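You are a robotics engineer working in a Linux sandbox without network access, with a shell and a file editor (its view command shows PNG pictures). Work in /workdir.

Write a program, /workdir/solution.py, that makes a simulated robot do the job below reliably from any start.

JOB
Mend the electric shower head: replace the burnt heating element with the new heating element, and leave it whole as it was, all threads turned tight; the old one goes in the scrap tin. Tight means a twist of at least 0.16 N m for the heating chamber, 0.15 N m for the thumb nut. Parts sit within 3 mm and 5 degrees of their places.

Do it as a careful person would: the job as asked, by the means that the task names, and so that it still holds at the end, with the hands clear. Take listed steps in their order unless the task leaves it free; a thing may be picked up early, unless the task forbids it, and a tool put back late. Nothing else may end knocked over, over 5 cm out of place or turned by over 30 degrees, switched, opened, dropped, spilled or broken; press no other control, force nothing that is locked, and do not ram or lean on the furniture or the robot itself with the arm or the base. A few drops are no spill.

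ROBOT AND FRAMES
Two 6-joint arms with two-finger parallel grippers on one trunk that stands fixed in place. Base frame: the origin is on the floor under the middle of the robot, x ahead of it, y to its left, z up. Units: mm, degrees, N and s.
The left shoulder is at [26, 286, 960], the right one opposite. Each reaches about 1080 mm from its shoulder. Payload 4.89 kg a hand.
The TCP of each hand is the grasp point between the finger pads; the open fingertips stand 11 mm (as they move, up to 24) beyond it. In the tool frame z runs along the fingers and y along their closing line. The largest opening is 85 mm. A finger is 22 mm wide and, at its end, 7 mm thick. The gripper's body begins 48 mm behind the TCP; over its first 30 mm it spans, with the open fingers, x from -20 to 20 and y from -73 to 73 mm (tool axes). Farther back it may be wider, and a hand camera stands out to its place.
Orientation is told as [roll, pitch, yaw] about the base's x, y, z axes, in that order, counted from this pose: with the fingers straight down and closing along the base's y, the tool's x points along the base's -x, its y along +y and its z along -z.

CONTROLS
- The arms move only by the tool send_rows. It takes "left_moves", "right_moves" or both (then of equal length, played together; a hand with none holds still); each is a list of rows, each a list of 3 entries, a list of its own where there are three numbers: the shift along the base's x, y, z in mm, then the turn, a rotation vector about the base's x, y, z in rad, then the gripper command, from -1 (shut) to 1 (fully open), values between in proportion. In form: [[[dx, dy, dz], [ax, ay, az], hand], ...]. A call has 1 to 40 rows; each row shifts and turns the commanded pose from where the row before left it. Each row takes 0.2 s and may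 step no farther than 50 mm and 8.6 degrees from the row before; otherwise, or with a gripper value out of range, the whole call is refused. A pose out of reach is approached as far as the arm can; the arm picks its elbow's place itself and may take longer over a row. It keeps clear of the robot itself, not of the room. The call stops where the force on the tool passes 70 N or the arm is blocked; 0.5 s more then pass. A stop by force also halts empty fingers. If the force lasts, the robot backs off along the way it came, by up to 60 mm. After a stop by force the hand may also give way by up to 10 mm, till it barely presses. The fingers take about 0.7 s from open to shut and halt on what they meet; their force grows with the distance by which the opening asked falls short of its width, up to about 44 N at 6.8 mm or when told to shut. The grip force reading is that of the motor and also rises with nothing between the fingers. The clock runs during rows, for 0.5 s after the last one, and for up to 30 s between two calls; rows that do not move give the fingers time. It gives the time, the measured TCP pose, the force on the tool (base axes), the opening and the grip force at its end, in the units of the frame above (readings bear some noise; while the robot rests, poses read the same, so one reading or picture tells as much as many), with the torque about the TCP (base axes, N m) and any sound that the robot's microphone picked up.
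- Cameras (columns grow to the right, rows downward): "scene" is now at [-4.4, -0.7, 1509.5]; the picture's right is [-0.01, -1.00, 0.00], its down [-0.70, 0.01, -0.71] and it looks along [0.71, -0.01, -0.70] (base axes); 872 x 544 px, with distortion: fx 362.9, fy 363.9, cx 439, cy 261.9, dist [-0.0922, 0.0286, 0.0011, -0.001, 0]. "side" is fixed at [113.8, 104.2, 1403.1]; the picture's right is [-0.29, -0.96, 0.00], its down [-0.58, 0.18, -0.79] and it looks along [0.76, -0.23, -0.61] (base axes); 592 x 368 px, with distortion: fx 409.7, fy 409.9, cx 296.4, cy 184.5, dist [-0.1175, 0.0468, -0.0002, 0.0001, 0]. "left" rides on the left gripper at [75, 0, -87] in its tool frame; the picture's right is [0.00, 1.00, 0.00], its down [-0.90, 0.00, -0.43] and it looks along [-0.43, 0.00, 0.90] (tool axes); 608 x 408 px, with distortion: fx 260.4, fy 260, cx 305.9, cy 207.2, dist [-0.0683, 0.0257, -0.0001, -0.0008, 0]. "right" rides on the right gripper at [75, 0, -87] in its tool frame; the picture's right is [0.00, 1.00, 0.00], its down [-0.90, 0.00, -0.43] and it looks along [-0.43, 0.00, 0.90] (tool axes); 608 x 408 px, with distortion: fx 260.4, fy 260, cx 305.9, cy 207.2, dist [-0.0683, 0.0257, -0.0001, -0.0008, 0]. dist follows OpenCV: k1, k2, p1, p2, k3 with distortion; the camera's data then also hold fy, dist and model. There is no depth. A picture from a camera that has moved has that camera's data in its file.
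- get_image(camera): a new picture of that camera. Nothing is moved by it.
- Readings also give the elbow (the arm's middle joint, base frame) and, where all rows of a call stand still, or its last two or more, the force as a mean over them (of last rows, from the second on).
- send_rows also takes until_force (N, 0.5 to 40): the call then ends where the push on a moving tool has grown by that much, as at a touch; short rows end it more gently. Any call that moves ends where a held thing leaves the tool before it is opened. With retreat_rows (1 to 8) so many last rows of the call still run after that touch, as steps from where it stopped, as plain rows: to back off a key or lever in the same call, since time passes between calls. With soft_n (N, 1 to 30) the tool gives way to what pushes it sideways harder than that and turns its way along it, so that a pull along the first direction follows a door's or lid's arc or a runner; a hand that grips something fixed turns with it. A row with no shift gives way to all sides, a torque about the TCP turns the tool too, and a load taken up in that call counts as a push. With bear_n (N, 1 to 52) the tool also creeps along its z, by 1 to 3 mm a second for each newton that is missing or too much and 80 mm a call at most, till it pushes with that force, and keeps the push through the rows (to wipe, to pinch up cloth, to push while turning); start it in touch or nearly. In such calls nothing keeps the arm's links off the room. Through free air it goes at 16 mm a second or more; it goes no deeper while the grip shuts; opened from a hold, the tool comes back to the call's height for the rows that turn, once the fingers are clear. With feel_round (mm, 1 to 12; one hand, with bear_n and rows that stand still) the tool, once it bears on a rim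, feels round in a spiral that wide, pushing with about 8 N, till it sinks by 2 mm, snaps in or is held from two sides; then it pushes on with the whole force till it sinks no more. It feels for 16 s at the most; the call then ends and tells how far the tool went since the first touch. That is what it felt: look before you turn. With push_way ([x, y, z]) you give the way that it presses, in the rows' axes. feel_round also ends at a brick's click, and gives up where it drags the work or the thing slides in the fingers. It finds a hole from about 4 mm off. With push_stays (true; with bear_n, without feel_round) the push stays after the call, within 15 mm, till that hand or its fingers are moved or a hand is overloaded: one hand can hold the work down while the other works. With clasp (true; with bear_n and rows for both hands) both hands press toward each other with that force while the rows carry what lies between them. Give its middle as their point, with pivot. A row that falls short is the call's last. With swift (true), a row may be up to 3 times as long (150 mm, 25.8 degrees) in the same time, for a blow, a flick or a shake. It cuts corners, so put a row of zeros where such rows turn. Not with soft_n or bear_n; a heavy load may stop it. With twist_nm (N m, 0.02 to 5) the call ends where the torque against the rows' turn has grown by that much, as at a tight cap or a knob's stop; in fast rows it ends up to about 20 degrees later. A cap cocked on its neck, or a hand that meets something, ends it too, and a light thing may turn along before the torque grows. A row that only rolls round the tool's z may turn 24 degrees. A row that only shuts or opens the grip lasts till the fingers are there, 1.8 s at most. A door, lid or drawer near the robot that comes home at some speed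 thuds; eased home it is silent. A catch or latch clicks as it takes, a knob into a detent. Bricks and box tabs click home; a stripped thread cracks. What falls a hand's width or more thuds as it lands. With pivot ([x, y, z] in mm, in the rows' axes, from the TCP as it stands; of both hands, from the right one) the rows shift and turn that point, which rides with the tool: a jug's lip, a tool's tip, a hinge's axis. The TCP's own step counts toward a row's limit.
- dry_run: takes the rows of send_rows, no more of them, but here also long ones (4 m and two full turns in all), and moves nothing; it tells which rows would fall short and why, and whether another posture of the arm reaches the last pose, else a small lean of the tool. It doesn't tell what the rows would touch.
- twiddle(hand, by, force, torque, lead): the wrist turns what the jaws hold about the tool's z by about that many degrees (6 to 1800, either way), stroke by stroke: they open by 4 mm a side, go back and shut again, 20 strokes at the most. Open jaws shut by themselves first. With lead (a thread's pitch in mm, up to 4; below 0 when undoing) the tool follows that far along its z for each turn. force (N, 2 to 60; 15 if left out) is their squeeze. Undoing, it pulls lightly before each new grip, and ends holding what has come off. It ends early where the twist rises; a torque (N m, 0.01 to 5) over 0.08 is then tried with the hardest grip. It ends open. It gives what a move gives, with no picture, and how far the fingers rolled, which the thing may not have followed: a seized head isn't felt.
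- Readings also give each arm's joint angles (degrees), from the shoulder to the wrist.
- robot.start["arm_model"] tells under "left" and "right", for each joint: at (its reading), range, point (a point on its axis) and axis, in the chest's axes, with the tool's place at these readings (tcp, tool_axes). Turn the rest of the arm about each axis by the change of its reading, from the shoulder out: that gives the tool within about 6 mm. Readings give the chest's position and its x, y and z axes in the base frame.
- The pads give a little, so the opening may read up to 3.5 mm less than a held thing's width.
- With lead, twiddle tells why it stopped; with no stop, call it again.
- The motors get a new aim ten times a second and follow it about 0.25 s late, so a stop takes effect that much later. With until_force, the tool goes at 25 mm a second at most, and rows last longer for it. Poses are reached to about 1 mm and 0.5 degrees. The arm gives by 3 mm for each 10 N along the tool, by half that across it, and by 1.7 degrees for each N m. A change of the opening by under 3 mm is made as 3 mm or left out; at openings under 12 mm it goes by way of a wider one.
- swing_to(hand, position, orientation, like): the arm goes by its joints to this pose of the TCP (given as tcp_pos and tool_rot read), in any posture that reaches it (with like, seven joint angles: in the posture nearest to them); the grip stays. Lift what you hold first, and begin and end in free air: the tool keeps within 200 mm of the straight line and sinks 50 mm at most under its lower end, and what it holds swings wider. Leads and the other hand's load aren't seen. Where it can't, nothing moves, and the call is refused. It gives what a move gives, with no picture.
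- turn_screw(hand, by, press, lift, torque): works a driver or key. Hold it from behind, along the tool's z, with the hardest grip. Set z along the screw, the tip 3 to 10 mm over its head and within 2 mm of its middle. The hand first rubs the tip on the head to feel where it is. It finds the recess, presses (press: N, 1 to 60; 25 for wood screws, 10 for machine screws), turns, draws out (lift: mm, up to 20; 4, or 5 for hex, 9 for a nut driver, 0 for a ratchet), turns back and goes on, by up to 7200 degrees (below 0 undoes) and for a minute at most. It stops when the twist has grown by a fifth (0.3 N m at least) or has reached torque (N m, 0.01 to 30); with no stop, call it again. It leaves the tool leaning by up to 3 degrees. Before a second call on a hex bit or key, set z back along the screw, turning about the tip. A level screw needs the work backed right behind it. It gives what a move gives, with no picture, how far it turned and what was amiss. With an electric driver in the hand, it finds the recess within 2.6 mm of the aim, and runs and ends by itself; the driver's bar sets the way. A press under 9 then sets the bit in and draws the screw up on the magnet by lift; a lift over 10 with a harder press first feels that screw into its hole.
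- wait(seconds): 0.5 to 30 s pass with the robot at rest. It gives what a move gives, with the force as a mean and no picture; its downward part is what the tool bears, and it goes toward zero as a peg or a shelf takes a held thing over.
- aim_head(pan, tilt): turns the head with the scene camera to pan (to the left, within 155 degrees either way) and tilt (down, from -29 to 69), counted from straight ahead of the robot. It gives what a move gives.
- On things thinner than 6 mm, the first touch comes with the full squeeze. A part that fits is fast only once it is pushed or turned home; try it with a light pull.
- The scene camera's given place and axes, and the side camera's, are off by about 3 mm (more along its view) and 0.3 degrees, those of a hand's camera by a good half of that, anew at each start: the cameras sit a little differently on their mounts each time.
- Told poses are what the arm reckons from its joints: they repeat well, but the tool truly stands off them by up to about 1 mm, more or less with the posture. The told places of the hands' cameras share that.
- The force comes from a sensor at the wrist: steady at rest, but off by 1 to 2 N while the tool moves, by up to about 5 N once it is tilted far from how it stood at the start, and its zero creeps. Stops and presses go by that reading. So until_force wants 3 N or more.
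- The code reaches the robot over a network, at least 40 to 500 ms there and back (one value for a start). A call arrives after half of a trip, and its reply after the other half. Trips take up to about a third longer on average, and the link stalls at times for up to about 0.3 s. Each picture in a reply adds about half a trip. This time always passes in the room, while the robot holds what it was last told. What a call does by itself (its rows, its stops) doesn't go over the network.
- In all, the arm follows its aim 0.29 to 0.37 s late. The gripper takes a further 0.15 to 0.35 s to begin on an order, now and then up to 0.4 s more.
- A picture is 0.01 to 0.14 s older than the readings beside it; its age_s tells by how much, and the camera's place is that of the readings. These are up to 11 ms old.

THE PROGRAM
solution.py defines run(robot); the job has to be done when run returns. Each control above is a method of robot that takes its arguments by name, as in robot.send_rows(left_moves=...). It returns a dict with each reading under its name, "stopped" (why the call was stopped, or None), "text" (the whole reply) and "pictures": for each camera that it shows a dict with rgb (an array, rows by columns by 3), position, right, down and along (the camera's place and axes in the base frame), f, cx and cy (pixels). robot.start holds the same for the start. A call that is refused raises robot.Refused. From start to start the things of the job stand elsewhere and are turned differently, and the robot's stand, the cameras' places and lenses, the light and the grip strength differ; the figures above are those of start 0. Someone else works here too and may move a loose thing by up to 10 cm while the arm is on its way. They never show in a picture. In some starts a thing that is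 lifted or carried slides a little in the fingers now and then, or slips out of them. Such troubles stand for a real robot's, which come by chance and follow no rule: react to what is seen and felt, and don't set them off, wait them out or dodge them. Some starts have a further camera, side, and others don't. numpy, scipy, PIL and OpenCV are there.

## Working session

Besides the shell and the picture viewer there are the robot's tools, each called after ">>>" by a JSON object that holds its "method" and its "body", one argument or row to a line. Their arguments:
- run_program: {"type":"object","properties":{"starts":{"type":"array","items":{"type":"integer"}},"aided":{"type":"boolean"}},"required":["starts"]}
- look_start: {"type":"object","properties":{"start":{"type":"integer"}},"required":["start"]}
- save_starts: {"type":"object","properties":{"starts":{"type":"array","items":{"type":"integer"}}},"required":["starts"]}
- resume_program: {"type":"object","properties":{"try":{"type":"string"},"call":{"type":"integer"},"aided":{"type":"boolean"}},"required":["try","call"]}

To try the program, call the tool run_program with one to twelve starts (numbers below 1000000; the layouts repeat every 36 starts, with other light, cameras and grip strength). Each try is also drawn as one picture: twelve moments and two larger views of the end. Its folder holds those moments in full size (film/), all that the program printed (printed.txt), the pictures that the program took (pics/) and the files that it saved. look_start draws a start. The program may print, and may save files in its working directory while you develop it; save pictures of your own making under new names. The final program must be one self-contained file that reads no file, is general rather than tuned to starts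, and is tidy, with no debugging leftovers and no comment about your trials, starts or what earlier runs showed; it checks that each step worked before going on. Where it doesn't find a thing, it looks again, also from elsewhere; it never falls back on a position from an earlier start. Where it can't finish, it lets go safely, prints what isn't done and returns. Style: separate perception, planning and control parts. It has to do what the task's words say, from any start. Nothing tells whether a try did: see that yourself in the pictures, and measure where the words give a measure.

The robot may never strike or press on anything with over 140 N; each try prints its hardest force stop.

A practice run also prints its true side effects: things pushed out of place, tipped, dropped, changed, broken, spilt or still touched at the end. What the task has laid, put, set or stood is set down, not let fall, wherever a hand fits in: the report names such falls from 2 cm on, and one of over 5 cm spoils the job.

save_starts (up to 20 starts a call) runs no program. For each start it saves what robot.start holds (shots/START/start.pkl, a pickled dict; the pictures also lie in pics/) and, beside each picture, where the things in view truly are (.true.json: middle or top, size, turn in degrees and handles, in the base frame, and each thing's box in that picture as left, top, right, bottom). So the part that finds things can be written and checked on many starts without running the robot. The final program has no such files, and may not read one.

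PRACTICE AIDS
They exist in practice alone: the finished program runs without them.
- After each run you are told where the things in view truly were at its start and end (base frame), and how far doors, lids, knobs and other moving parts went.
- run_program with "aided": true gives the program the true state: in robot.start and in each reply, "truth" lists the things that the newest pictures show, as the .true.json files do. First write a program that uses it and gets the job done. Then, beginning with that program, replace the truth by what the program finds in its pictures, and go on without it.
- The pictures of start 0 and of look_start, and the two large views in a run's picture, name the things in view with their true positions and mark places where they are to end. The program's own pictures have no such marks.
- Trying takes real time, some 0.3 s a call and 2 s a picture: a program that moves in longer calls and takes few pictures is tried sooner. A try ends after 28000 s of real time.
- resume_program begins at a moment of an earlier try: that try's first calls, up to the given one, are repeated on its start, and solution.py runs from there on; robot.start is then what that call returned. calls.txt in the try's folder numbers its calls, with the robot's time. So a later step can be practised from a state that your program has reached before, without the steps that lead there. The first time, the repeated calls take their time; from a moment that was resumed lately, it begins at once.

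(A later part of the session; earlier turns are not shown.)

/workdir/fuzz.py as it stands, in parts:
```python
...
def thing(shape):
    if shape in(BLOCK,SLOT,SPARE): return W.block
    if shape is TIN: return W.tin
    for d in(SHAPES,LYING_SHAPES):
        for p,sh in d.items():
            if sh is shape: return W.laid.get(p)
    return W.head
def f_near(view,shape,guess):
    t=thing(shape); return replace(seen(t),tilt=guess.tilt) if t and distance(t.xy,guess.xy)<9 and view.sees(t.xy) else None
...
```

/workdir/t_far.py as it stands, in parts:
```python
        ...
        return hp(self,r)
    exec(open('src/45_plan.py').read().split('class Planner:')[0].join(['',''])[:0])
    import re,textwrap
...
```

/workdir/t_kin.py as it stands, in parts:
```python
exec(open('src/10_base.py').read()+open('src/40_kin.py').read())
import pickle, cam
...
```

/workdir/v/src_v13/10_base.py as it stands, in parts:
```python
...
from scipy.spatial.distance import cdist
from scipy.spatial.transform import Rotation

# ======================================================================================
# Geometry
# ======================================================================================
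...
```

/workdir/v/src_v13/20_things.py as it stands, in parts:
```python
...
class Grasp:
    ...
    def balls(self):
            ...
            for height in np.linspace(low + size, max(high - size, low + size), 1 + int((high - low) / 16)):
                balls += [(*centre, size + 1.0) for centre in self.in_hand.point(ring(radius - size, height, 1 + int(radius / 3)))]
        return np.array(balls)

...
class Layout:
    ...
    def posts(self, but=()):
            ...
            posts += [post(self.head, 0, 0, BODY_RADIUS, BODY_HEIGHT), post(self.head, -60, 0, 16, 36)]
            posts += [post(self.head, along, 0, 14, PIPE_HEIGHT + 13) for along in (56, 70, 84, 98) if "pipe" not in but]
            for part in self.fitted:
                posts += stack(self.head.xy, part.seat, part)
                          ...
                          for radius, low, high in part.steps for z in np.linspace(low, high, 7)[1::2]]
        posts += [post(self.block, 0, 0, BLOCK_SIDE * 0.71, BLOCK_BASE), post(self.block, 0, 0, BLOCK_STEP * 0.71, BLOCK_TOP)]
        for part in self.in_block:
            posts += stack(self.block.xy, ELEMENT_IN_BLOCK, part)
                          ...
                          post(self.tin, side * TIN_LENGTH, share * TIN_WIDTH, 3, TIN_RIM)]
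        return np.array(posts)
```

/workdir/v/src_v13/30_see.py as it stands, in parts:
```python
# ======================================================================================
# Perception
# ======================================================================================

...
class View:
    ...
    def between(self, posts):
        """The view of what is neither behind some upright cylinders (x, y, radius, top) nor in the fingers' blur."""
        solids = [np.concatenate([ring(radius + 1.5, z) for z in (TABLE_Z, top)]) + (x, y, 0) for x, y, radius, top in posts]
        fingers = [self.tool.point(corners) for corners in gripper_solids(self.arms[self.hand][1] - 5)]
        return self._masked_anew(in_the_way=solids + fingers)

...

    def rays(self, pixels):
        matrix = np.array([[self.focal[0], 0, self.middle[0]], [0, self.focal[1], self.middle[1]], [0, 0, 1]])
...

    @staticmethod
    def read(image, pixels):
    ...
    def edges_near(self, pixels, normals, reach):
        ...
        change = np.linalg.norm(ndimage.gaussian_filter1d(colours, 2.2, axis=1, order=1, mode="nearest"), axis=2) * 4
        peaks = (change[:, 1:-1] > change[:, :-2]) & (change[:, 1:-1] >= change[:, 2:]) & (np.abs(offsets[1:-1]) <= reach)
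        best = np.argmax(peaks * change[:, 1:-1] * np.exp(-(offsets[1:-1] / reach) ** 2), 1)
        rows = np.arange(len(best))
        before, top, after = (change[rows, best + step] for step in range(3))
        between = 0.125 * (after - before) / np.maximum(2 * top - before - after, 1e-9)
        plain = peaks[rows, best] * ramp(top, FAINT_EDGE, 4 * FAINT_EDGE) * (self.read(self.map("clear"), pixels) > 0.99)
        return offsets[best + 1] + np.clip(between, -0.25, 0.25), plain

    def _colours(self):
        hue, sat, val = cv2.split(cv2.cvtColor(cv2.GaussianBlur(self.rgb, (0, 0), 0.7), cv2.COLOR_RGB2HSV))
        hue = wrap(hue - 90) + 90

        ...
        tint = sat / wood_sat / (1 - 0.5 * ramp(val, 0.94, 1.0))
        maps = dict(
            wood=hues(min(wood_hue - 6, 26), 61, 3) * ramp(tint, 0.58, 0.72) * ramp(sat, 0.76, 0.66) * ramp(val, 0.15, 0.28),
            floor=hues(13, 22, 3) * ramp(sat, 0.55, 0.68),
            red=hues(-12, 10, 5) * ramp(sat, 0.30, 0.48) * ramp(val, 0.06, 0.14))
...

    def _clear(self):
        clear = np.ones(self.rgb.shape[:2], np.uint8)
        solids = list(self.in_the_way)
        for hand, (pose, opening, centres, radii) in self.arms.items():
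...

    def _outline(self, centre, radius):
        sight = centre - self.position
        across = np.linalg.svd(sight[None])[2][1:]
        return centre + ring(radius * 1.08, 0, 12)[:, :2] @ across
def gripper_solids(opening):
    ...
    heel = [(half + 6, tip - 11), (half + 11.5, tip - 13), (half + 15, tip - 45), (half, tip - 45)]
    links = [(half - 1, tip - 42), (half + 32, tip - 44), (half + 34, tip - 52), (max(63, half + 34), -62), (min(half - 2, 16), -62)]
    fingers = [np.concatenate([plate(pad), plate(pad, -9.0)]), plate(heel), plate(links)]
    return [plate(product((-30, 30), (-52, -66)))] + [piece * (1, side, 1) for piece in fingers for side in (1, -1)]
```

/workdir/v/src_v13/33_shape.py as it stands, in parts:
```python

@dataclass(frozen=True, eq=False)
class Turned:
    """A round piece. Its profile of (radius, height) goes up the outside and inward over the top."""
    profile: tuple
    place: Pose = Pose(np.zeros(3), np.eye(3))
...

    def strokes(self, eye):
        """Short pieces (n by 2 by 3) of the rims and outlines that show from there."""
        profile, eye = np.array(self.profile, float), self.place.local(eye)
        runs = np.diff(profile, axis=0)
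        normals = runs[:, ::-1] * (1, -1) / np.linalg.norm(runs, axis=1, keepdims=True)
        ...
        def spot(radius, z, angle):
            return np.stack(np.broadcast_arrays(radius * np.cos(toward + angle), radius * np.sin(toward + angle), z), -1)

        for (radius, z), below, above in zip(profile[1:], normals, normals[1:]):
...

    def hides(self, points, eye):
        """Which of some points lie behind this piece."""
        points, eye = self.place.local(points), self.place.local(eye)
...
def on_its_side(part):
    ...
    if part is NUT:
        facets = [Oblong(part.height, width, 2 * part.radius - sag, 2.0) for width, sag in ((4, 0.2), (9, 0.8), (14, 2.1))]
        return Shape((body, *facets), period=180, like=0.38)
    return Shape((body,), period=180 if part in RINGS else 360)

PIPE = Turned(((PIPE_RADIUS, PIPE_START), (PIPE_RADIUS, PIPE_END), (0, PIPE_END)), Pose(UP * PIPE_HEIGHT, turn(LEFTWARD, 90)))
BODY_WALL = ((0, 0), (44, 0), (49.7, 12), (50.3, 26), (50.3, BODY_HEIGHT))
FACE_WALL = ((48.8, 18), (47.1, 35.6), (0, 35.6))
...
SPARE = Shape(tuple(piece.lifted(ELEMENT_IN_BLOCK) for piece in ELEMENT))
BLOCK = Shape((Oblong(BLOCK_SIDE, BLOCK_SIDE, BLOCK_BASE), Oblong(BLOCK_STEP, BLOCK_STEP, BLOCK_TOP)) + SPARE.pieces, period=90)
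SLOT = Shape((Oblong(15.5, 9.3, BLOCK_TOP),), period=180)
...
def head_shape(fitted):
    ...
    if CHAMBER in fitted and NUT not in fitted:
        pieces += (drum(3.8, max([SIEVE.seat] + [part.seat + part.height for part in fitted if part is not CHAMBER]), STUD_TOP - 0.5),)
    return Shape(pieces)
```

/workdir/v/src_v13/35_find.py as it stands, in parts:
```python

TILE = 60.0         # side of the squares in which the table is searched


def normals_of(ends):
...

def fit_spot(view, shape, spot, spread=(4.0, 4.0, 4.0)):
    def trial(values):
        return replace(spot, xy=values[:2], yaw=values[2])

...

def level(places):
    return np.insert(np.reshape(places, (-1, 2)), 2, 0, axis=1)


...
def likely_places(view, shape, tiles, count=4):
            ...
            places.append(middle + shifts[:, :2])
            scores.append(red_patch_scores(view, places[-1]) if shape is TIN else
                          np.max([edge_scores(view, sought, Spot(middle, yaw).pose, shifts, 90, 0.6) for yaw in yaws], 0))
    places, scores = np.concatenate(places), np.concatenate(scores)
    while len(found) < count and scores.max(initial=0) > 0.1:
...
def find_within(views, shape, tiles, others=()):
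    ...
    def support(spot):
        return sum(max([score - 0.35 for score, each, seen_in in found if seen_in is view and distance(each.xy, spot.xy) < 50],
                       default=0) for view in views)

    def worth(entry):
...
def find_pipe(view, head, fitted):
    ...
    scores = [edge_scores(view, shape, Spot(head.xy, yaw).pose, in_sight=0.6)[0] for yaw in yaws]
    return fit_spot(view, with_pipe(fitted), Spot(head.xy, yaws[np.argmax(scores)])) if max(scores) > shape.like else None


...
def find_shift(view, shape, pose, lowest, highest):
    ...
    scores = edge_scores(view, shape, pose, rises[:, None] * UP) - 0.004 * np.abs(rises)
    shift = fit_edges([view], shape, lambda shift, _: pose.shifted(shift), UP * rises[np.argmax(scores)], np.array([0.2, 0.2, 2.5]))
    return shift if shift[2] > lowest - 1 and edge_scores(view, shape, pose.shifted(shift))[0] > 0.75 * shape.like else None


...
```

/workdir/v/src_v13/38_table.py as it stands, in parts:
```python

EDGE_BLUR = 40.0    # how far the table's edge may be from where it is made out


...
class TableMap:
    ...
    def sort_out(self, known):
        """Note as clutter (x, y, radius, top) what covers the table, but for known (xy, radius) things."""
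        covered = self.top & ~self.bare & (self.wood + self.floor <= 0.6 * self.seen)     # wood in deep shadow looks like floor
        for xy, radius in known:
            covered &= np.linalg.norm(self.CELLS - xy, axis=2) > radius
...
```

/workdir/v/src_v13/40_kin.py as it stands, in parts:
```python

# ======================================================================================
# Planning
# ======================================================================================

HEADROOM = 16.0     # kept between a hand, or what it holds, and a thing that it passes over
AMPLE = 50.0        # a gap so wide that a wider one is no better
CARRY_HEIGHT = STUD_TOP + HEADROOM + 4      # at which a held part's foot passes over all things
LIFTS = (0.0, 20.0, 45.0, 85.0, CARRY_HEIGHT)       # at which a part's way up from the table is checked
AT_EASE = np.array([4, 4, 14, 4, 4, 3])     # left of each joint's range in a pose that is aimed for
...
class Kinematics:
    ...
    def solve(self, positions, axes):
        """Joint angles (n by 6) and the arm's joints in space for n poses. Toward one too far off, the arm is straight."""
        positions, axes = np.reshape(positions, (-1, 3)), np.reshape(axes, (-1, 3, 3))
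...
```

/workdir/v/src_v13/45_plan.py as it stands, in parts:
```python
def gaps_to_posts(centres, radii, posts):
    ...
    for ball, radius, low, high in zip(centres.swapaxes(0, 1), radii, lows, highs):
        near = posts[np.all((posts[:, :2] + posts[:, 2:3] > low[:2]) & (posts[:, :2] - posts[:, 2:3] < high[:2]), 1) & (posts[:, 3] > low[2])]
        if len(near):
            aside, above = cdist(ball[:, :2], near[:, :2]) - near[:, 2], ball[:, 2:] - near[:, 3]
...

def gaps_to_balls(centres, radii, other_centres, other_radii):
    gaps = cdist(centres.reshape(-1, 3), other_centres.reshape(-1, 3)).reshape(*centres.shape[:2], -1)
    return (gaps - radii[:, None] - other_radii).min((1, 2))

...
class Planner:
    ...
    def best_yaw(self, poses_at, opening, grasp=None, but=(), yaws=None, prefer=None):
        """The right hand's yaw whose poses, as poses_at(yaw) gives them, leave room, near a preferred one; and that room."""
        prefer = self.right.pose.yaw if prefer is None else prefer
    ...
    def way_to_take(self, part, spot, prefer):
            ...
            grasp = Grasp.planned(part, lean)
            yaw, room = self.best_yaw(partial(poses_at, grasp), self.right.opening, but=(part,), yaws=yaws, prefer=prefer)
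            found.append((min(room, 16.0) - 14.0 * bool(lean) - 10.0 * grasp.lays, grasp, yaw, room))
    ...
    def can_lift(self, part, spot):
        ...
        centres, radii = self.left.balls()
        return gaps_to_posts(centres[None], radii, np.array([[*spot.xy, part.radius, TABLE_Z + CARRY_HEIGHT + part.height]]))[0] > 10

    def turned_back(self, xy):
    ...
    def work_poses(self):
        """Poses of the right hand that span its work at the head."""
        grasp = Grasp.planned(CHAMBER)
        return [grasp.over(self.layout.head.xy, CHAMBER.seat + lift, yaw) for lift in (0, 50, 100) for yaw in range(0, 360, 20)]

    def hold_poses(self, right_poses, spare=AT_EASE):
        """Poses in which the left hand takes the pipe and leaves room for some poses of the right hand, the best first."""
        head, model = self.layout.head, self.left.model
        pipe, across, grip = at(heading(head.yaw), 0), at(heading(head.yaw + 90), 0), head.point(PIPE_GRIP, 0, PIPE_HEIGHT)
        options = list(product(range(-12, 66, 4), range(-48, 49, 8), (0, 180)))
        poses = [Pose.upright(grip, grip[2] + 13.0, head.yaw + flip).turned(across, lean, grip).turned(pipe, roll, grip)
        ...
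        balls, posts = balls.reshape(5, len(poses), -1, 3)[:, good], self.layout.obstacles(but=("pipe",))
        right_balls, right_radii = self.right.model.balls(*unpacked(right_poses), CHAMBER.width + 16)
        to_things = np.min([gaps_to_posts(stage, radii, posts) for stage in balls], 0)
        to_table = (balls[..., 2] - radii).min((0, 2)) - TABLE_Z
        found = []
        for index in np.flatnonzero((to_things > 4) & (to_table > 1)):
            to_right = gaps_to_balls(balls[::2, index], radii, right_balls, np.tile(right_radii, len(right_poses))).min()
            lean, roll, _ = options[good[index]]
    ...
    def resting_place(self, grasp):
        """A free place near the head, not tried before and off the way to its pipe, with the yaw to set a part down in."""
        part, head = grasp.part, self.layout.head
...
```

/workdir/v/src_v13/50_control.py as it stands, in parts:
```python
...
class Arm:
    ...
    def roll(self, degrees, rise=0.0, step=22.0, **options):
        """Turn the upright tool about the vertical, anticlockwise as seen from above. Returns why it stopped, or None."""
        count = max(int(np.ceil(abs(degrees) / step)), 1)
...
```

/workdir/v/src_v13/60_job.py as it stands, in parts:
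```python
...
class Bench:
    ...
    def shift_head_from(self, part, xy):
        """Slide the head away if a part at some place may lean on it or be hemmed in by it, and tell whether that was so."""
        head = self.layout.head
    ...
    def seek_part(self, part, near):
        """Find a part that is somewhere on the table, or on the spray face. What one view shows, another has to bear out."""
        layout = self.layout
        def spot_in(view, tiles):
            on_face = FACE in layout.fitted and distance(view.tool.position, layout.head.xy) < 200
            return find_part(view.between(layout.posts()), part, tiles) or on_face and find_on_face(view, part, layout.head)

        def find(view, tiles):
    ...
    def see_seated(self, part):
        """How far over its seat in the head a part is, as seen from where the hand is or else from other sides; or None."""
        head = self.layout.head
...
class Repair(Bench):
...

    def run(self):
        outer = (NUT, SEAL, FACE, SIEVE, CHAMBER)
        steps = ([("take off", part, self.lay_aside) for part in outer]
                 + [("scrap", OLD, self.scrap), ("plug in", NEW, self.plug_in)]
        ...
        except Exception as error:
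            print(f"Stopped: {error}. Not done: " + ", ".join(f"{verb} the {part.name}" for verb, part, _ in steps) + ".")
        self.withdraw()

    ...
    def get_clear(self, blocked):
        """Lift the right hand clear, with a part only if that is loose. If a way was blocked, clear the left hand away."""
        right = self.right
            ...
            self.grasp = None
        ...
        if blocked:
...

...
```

```bash
cd /workdir && cat /tmp/fz2.out /tmp/fz5.out | cut -c1-330 | grep -v "^warn"; pgrep -f fuzz.py | wc -l; cat > /tmp/e.py <<'E'
exec(open('/tmp/ed1.py').read())
f='src/20_things.py'
sub(f,'''                balls += [(*centre, size + 1.0) for centre in self.in_hand.point(ring(radius - size, height, 1 + int(radius / 3)))]
''','''                centres = self.in_hand.point(ring(radius - size, height, 1 + int(radius / 3)))
                balls += [(*centre, size + 1.0) for centre in centres]
''')
sub(f,'''            posts += [post(self.head, along, 0, 14, PIPE_HEIGHT + 13) for along in (56, 70, 84, 98) if "pipe" not in but]
''','''            if "pipe" not in but:
                posts += [post(self.head, along, 0, 14, PIPE_HEIGHT + 13) for along in (56, 70, 84, 98)]
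''')
sub(f,'''        posts += [post(self.block, 0, 0, BLOCK_SIDE * 0.71, BLOCK_BASE), post(self.block, 0, 0, BLOCK_STEP * 0.71, BLOCK_TOP)]
''','''        for side, height in ((BLOCK_SIDE, BLOCK_BASE), (BLOCK_STEP, BLOCK_TOP)):
            posts.append(post(self.block, 0, 0, side * 0.71, height))
''')
sub(f,'''        return np.array(posts)
''','''        return np.array(posts)

''')
f='src/30_see.py'
sub(f,'# Perception\n','# Perception: pictures\n')
sub(f,'''        solids = [np.concatenate([ring(radius + 1.5, z) for z in (TABLE_Z, top)]) + (x, y, 0) for x, y, radius, top in posts]
''','''        solids = [np.concatenate([ring(radius + 1.5, z) for z in (TABLE_Z, top)]) + (x, y, 0)
                  for x, y, radius, top in posts]
''')
sub(f,'''        peaks = (change[:, 1:-1] > change[:, :-2]) & (change[:, 1:-1] >= change[:, 2:]) & (np.abs(offsets[1:-1]) <= reach)
        best = np.argmax(peaks * change[:, 1:-1] * np.exp(-(offsets[1:-1] / reach) ** 2), 1)
''','''        inner = change[:, 1:-1]
        peaks = (inner > change[:, :-2]) & (inner >= change[:, 2:]) & (np.abs(offsets[1:-1]) <= reach)
        best = np.argmax(peaks * inner * np.exp(-(offsets[1:-1] / reach) ** 2), 1)
''')
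sub(f,'''        plain = peaks[rows, best] * ramp(top, FAINT_EDGE, 4 * FAINT_EDGE) * (self.read(self.map("clear"), pixels) > 0.99)
''','''        in_sight = self.read(self.map("clear"), pixels) > 0.99
        plain = peaks[rows, best] * ramp(top, FAINT_EDGE, 4 * FAINT_EDGE) * in_sight
''')
sub(f,'''        maps = dict(
            wood=hues(min(wood_hue - 6, 26), 61, 3) * ramp(tint, 0.58, 0.72) * ramp(sat, 0.76, 0.66) * ramp(val, 0.15, 0.28),
''','''        tinted = hues(min(wood_hue - 6, 26), 61, 3) * ramp(tint, 0.58, 0.72)
        maps = dict(
            wood=tinted * ramp(sat, 0.76, 0.66) * ramp(val, 0.15, 0.28),
''')
sub(f,'''(half + 34, tip - 52), (max(63, half + 34), -62), (min(half - 2, 16), -62)]''','''(half + 34, tip - 52),
             (max(63, half + 34), -62), (min(half - 2, 16), -62)]''')
between(f,'    def rays(self, pixels):','    @staticmethod','')
sub(f,'''    def _colours(self):
''','''    def _colours(self):
        """How far each pixel has the colour of the table's wood, of the floor and of the red tin."""
''')
sub(f,'''    def _clear(self):
''','''    def _clear(self):
        """The pixels that neither the robot nor anything else in the way hides."""
''')
sub(f,'''    def _outline(self, centre, radius):
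''','''    def _outline(self, centre, radius):
        """Points round a ball, as the camera sees it."""
''')
f='src/33_shape.py'
sub(f,'''

@dataclass(frozen=True, eq=False)
class Turned:''','''

# ======================================================================================
# Perception: how the things look
# ======================================================================================

@dataclass(frozen=True, eq=False)
class Turned:''')
sub(f,'''            return np.stack(np.broadcast_arrays(radius * np.cos(toward + angle), radius * np.sin(toward + angle), z), -1)
''','''            x, y = radius * np.cos(toward + angle), radius * np.sin(toward + angle)
            return np.stack(np.broadcast_arrays(x, y, z), -1)
''')
sub(f,'''2 * part.radius - sag, 2.0) for width, sag in''','''2 * part.radius - sag, 2.0)
                  for width, sag in''')
sub(f,'''(0, PIPE_END)), Pose(UP''','''(0, PIPE_END)),
              Pose(UP''')
sub(f,'''BLOCK = Shape((Oblong(BLOCK_SIDE, BLOCK_SIDE, BLOCK_BASE), Oblong(BLOCK_STEP, BLOCK_STEP, BLOCK_TOP)) + SPARE.pieces, period=90)''',
'''BLOCK = Shape((Oblong(BLOCK_SIDE, BLOCK_SIDE, BLOCK_BASE), Oblong(BLOCK_STEP, BLOCK_STEP, BLOCK_TOP), *SPARE.pieces),
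              period=90)''')
sub(f,'''        pieces += (drum(3.8, max([SIEVE.seat] + [part.seat + part.height for part in fitted if part is not CHAMBER]), STUD_TOP - 0.5),)
''','''        covered_to = max([SIEVE.seat] + [part.seat + part.height for part in fitted if part is not CHAMBER])
        pieces += (drum(3.8, covered_to, STUD_TOP - 0.5),)
''')
sub(f,'''    def strokes(self, eye):
        strokes = []
''','''    def strokes(self, eye):
        """Short pieces (n by 2 by 3) of the edges that show from there."""
        strokes = []
''')
sub(f,'''    def hides(self, points, eye):
        return np.zeros''','''    def hides(self, points, _eye):
        return np.zeros''')
f='src/35_find.py'
sub(f,'''

TILE = 60.0''','''

# ======================================================================================
# Perception: finding the things
# ======================================================================================

TILE = 60.0''')
sub(f,'''            scores.append(red_patch_scores(view, places[-1]) if shape is TIN else
                          np.max([edge_scores(view, sought, Spot(middle, yaw).pose, shifts, 90, 0.6) for yaw in yaws], 0))
''','''            if shape is TIN:
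                scores.append(red_patch_scores(view, places[-1]))
            else:
                by_yaw = [edge_scores(view, sought, Spot(middle, yaw).pose, shifts, 90, 0.6) for yaw in yaws]
                scores.append(np.max(by_yaw, 0))
''')
sub(f,'''        return sum(max([score - 0.35 for score, each, seen_in in found if seen_in is view and distance(each.xy, spot.xy) < 50],
                       default=0) for view in views)
''','''        near = [(score - 0.35, view) for score, each, view in found if distance(each.xy, spot.xy) < 50]
        return sum(max([score for score, seen_in in near if seen_in is view], default=0) for view in views)
''')
sub(f,'''    return fit_spot(view, with_pipe(fitted), Spot(head.xy, yaws[np.argmax(scores)])) if max(scores) > shape.like else None
''','''    best = Spot(head.xy, yaws[np.argmax(scores)])
    return fit_spot(view, with_pipe(fitted), best) if max(scores) > shape.like else None
''')
sub(f,'''    shift = fit_edges([view], shape, lambda shift, _: pose.shifted(shift), UP * rises[np.argmax(scores)], np.array([0.2, 0.2, 2.5]))
    return shift if shift[2] > lowest - 1 and edge_scores(view, shape, pose.shifted(shift))[0] > 0.75 * shape.like else None
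''','''    guess = UP * rises[np.argmax(scores)]
    shift = fit_edges([view], shape, lambda values, _: pose.shifted(values), guess, np.array([0.2, 0.2, 2.5]))
    borne_out = edge_scores(view, shape, pose.shifted(shift))[0] > 0.75 * shape.like
    return shift if borne_out and shift[2] > lowest - 1 else None
''')
sub(f,'''def fit_spot(view, shape, spot, spread=(4.0, 4.0, 4.0)):
''','''def fit_spot(view, shape, spot, spread=(4.0, 4.0, 4.0)):
    """The spot, near a guessed one, at which the shape's edges lie best on those seen."""
''')
sub(f,'''def level(places):
''','''def level(places):
    """Places (x, y) as level vectors (x, y, 0)."""
''')
f='src/38_table.py'
sub(f,'''
EDGE_BLUR = 40.0''','''

# ======================================================================================
# Perception: the table
# ======================================================================================

EDGE_BLUR = 40.0''')
sub(f,'''        covered = self.top & ~self.bare & (self.wood + self.floor <= 0.6 * self.seen)     # wood in deep shadow looks like floor
''','''        shaded = self.wood + self.floor > 0.6 * self.seen     # wood in deep shadow looks like floor
        covered = self.top & ~self.bare & ~shaded
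''')
f='src/40_kin.py'
s=open(f).read(); open(f,'w').write('\n'+s)
sub(f,'''"""Joint angles (n by 6) and the arm's joints in space for n poses. Toward one too far off, the arm is straight."""''','''"""Joint angles (n by 6) and the joints in space for n poses. The arm is straight toward one too far off."""''')
f='src/45_plan.py'
s=open(f).read(); open(f,'w').write('\n\n'+s.lstrip('\n'))
sub(f,'''        near = posts[np.all((posts[:, :2] + posts[:, 2:3] > low[:2]) & (posts[:, :2] - posts[:, 2:3] < high[:2]), 1) & (posts[:, 3] > low[2])]
''','''        in_span = (posts[:, :2] + posts[:, 2:3] > low[:2]) & (posts[:, :2] - posts[:, 2:3] < high[:2])
        near = posts[in_span.all(1) & (posts[:, 3] > low[2])]
''')
sub(f,'''def gaps_to_balls(centres, radii, other_centres, other_radii):
''','''def gaps_to_balls(centres, radii, other_centres, other_radii):
    """For each pose, the least gap between its balls and some others."""
''')
sub(f,'''"""The right hand's yaw whose poses, as poses_at(yaw) gives them, leave room, near a preferred one; and that room."""''','''"""The right hand's yaw, near a preferred one, for which poses_at(yaw) leave room; and that room."""''')
sub(f,'''self.right.opening, but=(part,), yaws=yaws, prefer=prefer)''','''self.right.opening, None, (part,), yaws, prefer)''')
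sub(f,'''        return gaps_to_posts(centres[None], radii, np.array([[*spot.xy, part.radius, TABLE_Z + CARRY_HEIGHT + part.height]]))[0] > 10
''','''        way = np.array([[*spot.xy, part.radius, TABLE_Z + CARRY_HEIGHT + part.height]])
        return gaps_to_posts(centres[None], radii, way)[0] > 10
''')
sub(f,'''        grasp = Grasp.planned(CHAMBER)
        return [grasp.over(self.layout.head.xy, CHAMBER.seat + lift, yaw) for lift''','''        grasp, xy = Grasp.planned(CHAMBER), self.layout.head.xy
        return [grasp.over(xy, CHAMBER.seat + lift, yaw) for lift''')
sub(f,'''"""Poses in which the left hand takes the pipe and leaves room for some poses of the right hand, the best first."""''','''"""Poses in which the left hand holds the pipe and leaves room for some of the right's, the best first."""''')
sub(f,'''        pipe, across, grip = at(heading(head.yaw), 0), at(heading(head.yaw + 90), 0), head.point(PIPE_GRIP, 0, PIPE_HEIGHT)
''','''        pipe, across = at(heading(head.yaw), 0), at(heading(head.yaw + 90), 0)
        grip = head.point(PIPE_GRIP, 0, PIPE_HEIGHT)
''')
sub(f,'''CHAMBER.width + 16)
        to_things''','''CHAMBER.width + 16)
        right_radii = np.tile(right_radii, len(right_poses))
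        to_things''')
sub(f,'''right_balls, np.tile(right_radii, len(right_poses))).min()''','''right_balls, right_radii).min()''')
sub(f,'''"""A free place near the head, not tried before and off the way to its pipe, with the yaw to set a part down in."""''','''"""A free place near the head, not tried before and off the way to its pipe, and a yaw to set a part down in."""''')
f='src/50_control.py'
sub(f,'''"""Turn the upright tool about the vertical, anticlockwise as seen from above. Returns why it stopped, or None."""''','''"""Turn the upright tool anticlockwise, as seen from above. Returns why it stopped, or None."""''')
f='src/60_job.py'
sub(f,'''"""Slide the head away if a part at some place may lean on it or be hemmed in by it, and tell whether that was so."""''','''"""Slide the head away if a part at some place may lean on it or be hemmed in by it, and tell whether so."""''')
sub(f,'''"""Find a part that is somewhere on the table, or on the spray face. What one view shows, another has to bear out."""''','''"""Find a part somewhere on the table or on the spray face. What one view shows, another has to bear out."""''')
sub(f,'''            on_face = FACE in layout.fitted and distance(view.tool.position, layout.head.xy) < 200
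            return find_part(view.between(layout.posts()), part, tiles) or on_face and find_on_face(view, part, layout.head)
''','''            spot = find_part(view.between(layout.posts()), part, tiles)
            if not spot and FACE in layout.fitted and distance(view.tool.position, layout.head.xy) < 200:
                spot = find_on_face(view, part, layout.head)
            return spot
''')
sub(f,'''"""How far over its seat in the head a part is, as seen from where the hand is or else from other sides; or None."""''','''"""How far over its seat a part is, as seen from where the hand is or else from other sides; or None."""''')
sub(f,'''            print(f"Stopped: {error}. Not done: " + ", ".join(f"{verb} the {part.name}" for verb, part, _ in steps) + ".")
''','''            undone = ", ".join(f"{verb} the {part.name}" for verb, part, _ in steps)
            print(f"Stopped: {error}. Not done: {undone}.")
''')
sub(f,'''"""Lift the right hand clear, with a part only if that is loose. If a way was blocked, clear the left hand away."""''','''"""Lift the right hand clear, with a part only if that is loose. If a way was blocked, take the left away."""''')
sub(f,'''        clear = right.aim.at_least(TABLE_Z + self.layout.tallest + HEADROOM + (self.grasp.foot[2] if self.grasp else self.HOVER))
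        right.move([right.model.drawn_in(clear, IN_PASSING)], 15.0)
''','''        height = self.layout.tallest + HEADROOM + (self.grasp.foot[2] if self.grasp else self.HOVER)
        right.move([right.model.drawn_in(right.aim.at_least(TABLE_Z + height), IN_PASSING)], 15.0)
''')
sub(f,'''"""Have the left hand hold the head, and bring the right one over it, turned so that it can go down to a part's seat."""''','''"""Have the left hand hold the head, and bring the right over it, turned so that it can reach a part's seat."""''')
sub(f,'''            yaw, _ = self.planner.best_yaw(lambda yaw: [grasp.over(layout.head.xy, height, yaw) for height in (over, part.seat)],
                                           part.width + 18, but=PARTS, yaws=yaws, prefer=prefer)
            return grasp.over(layout.head.xy, over, yaw)
''','''            above = partial(grasp.over, layout.head.xy)
            yaw, _ = self.planner.best_yaw(lambda yaw: [above(over, yaw), above(part.seat, yaw)],
                                           part.width + 18, but=PARTS, yaws=yaws, prefer=prefer)
            return above(over, yaw)
''')
sub(f,'''"""Bring the head to where both hands can work: lifted by its thumb nut if that is in reach, else slid by its pipe."""''','''"""Bring the head to where both hands can work: lifted by its nut if that is in reach, else slid by its pipe."""''')
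sub(f,'''        if not self.hover(with_pipe(layout.fitted), head, lambda: grasp.over(head.xy, NUT.seat + 30, self.planner.outward(head.xy))):
''','''        if not self.hover(with_pipe(layout.fitted), head,
                          lambda: grasp.over(head.xy, NUT.seat + 30, self.planner.outward(head.xy))):
''')
sub(f,'''"""Lower the held part past a rim till it rests, there and at spots close by, till has_gone_in(count of tries)."""''','''"""Lower the held part past a rim till it rests, there and at spots close by, till has_gone_in(tries)."""''')
sub(f,'''"""Set down and taken afresh, a part sits true in the fingers. An element cannot stand on its blade, and is kept."""''','''"""Set down and taken afresh, a part sits true in the fingers. An element cannot stand, and is kept."""''')
sub(f,'''            right.roll(goal - turned, step=0.5 if abs(goal) == 2 else 1.2 if abs(goal - turned) < 10 else 4.0, bear_n=5.0)
''','''            pace = 0.5 if abs(goal) == 2 else 1.2 if abs(goal - turned) < 10 else 4.0
            right.roll(goal - turned, step=pace, bear_n=5.0)
''')
sub(f,'''    def run(self):
''','''    def run(self):
        """Do all steps in their order. If one cannot be finished, tell what is not done."""
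''')
sub(f,'''    def lay_aside(self, part):
''','''    def lay_aside(self, part):
        """Set the held part down on a free place, and see that it is there."""
''')
sub(f,'''    def scrap(self, part):
''','''    def scrap(self, part):
        """Lay the held part into the scrap tin, and see that it is there."""
''')
sub(f,'''    def unscrew(self, part):
''','''    def unscrew(self, part):
        """Turn a part anticlockwise, stroke by stroke, till a light pull lifts it."""
''')
sub(f,'''    def put_on(self, part):
''','''    def put_on(self, part):
        """Put the held part on its seat in the head, and screw it tight if it has a thread."""
''')
sub(f,'''    def screw_on(self, part):
''','''    def screw_on(self, part):
        """Turn a part whose thread has taken clockwise, stroke by stroke, till it is tight."""
''')
E
python3 /tmp/e.py && ./mk.sh && grep -n '.\{121,\}' solution.py; python3 - <<'E'
import re
s=open('/workdir/solution.py').read()
print(len(re.findall(r'\n\n\n\n',s)))
for m in re.finditer(r'(\n+)# ====+\n(# .*)\n# ===+(\n+)',s): print(len(m.group(1)),m.group(2),len(m.group(3)))
E
grep -n "rays\|on_level" solution.py
```

```text
2
2187 solution.py
1
2 # Geometry 2
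3 # The things of the job 2
3 # Perception: pictures 2
3 # Perception: how the things look 2
3 # Perception: finding the things 2
3 # Perception: the table 2
3 # Planning 2
3 # Control 2
3 # The job 2
572:            return np.stack(np.broadcast_arrays(x, y, z), -1)cat: /tmp/fz5.out: No such file or directory
```

```bash
cd /workdir && python3 - <<'E'
import re
s=open('/workdir/solution.py').read()
for m in re.finditer(r'\n\n\n\n',s): print(s[:m.start()].count('\n')+1, repr(s[m.start()-60:m.end()+40]))
E
cat /tmp/g2a.txt /tmp/g2b.txt | cut -c1-4 | sort | uniq -c; grep -h FAIL /tmp/g2?.txt | cut -c1-300
```

```text
1119 'lf * 0.25 + 44), -68, 19)]\n    return np.array(balls, float)\n\n\n\ndef gaps_to_posts(centres, radii, posts)'
      1 FAIL
    103 ok  
     19 warn
FAIL 3144 L1 -45 [ -78. -728.] [ 458. -285.] -11 7s 862 slip heating chamber [886.  14.] lying 90 | STOP right out of reach @chamber:pick_up/g/close_on | Setback: the fingers met something over the heating chamber. @chamber:pick_up/g/close_on | Stopped: the fingers met something over the heating cha
```

```bash
cd /workdir && python3 - <<'E'
f='src/40_kin.py'; s=open(f).read(); open(f,'w').write(s.rstrip('\n')+'\n')
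f='src/10_base.py'; s=open(f).read(); open(f,'w').write(s.replace("import Rotation\n\n# ===","import Rotation\n\n\n# ==="))
E
./mk.sh && python3 -c "
import re
s=open('/workdir/solution.py').read(); print(len(re.findall(r'\n\n\n\n',s)), len(re.findall(r'[^\n]\n\n(def|class|@)',s)))" && cp -r src v/src_v14 && cp solution.py v/solution_v14.py && ./mk.sh log
```

```text
2187 solution.py
0 3
2275 solution.py
```

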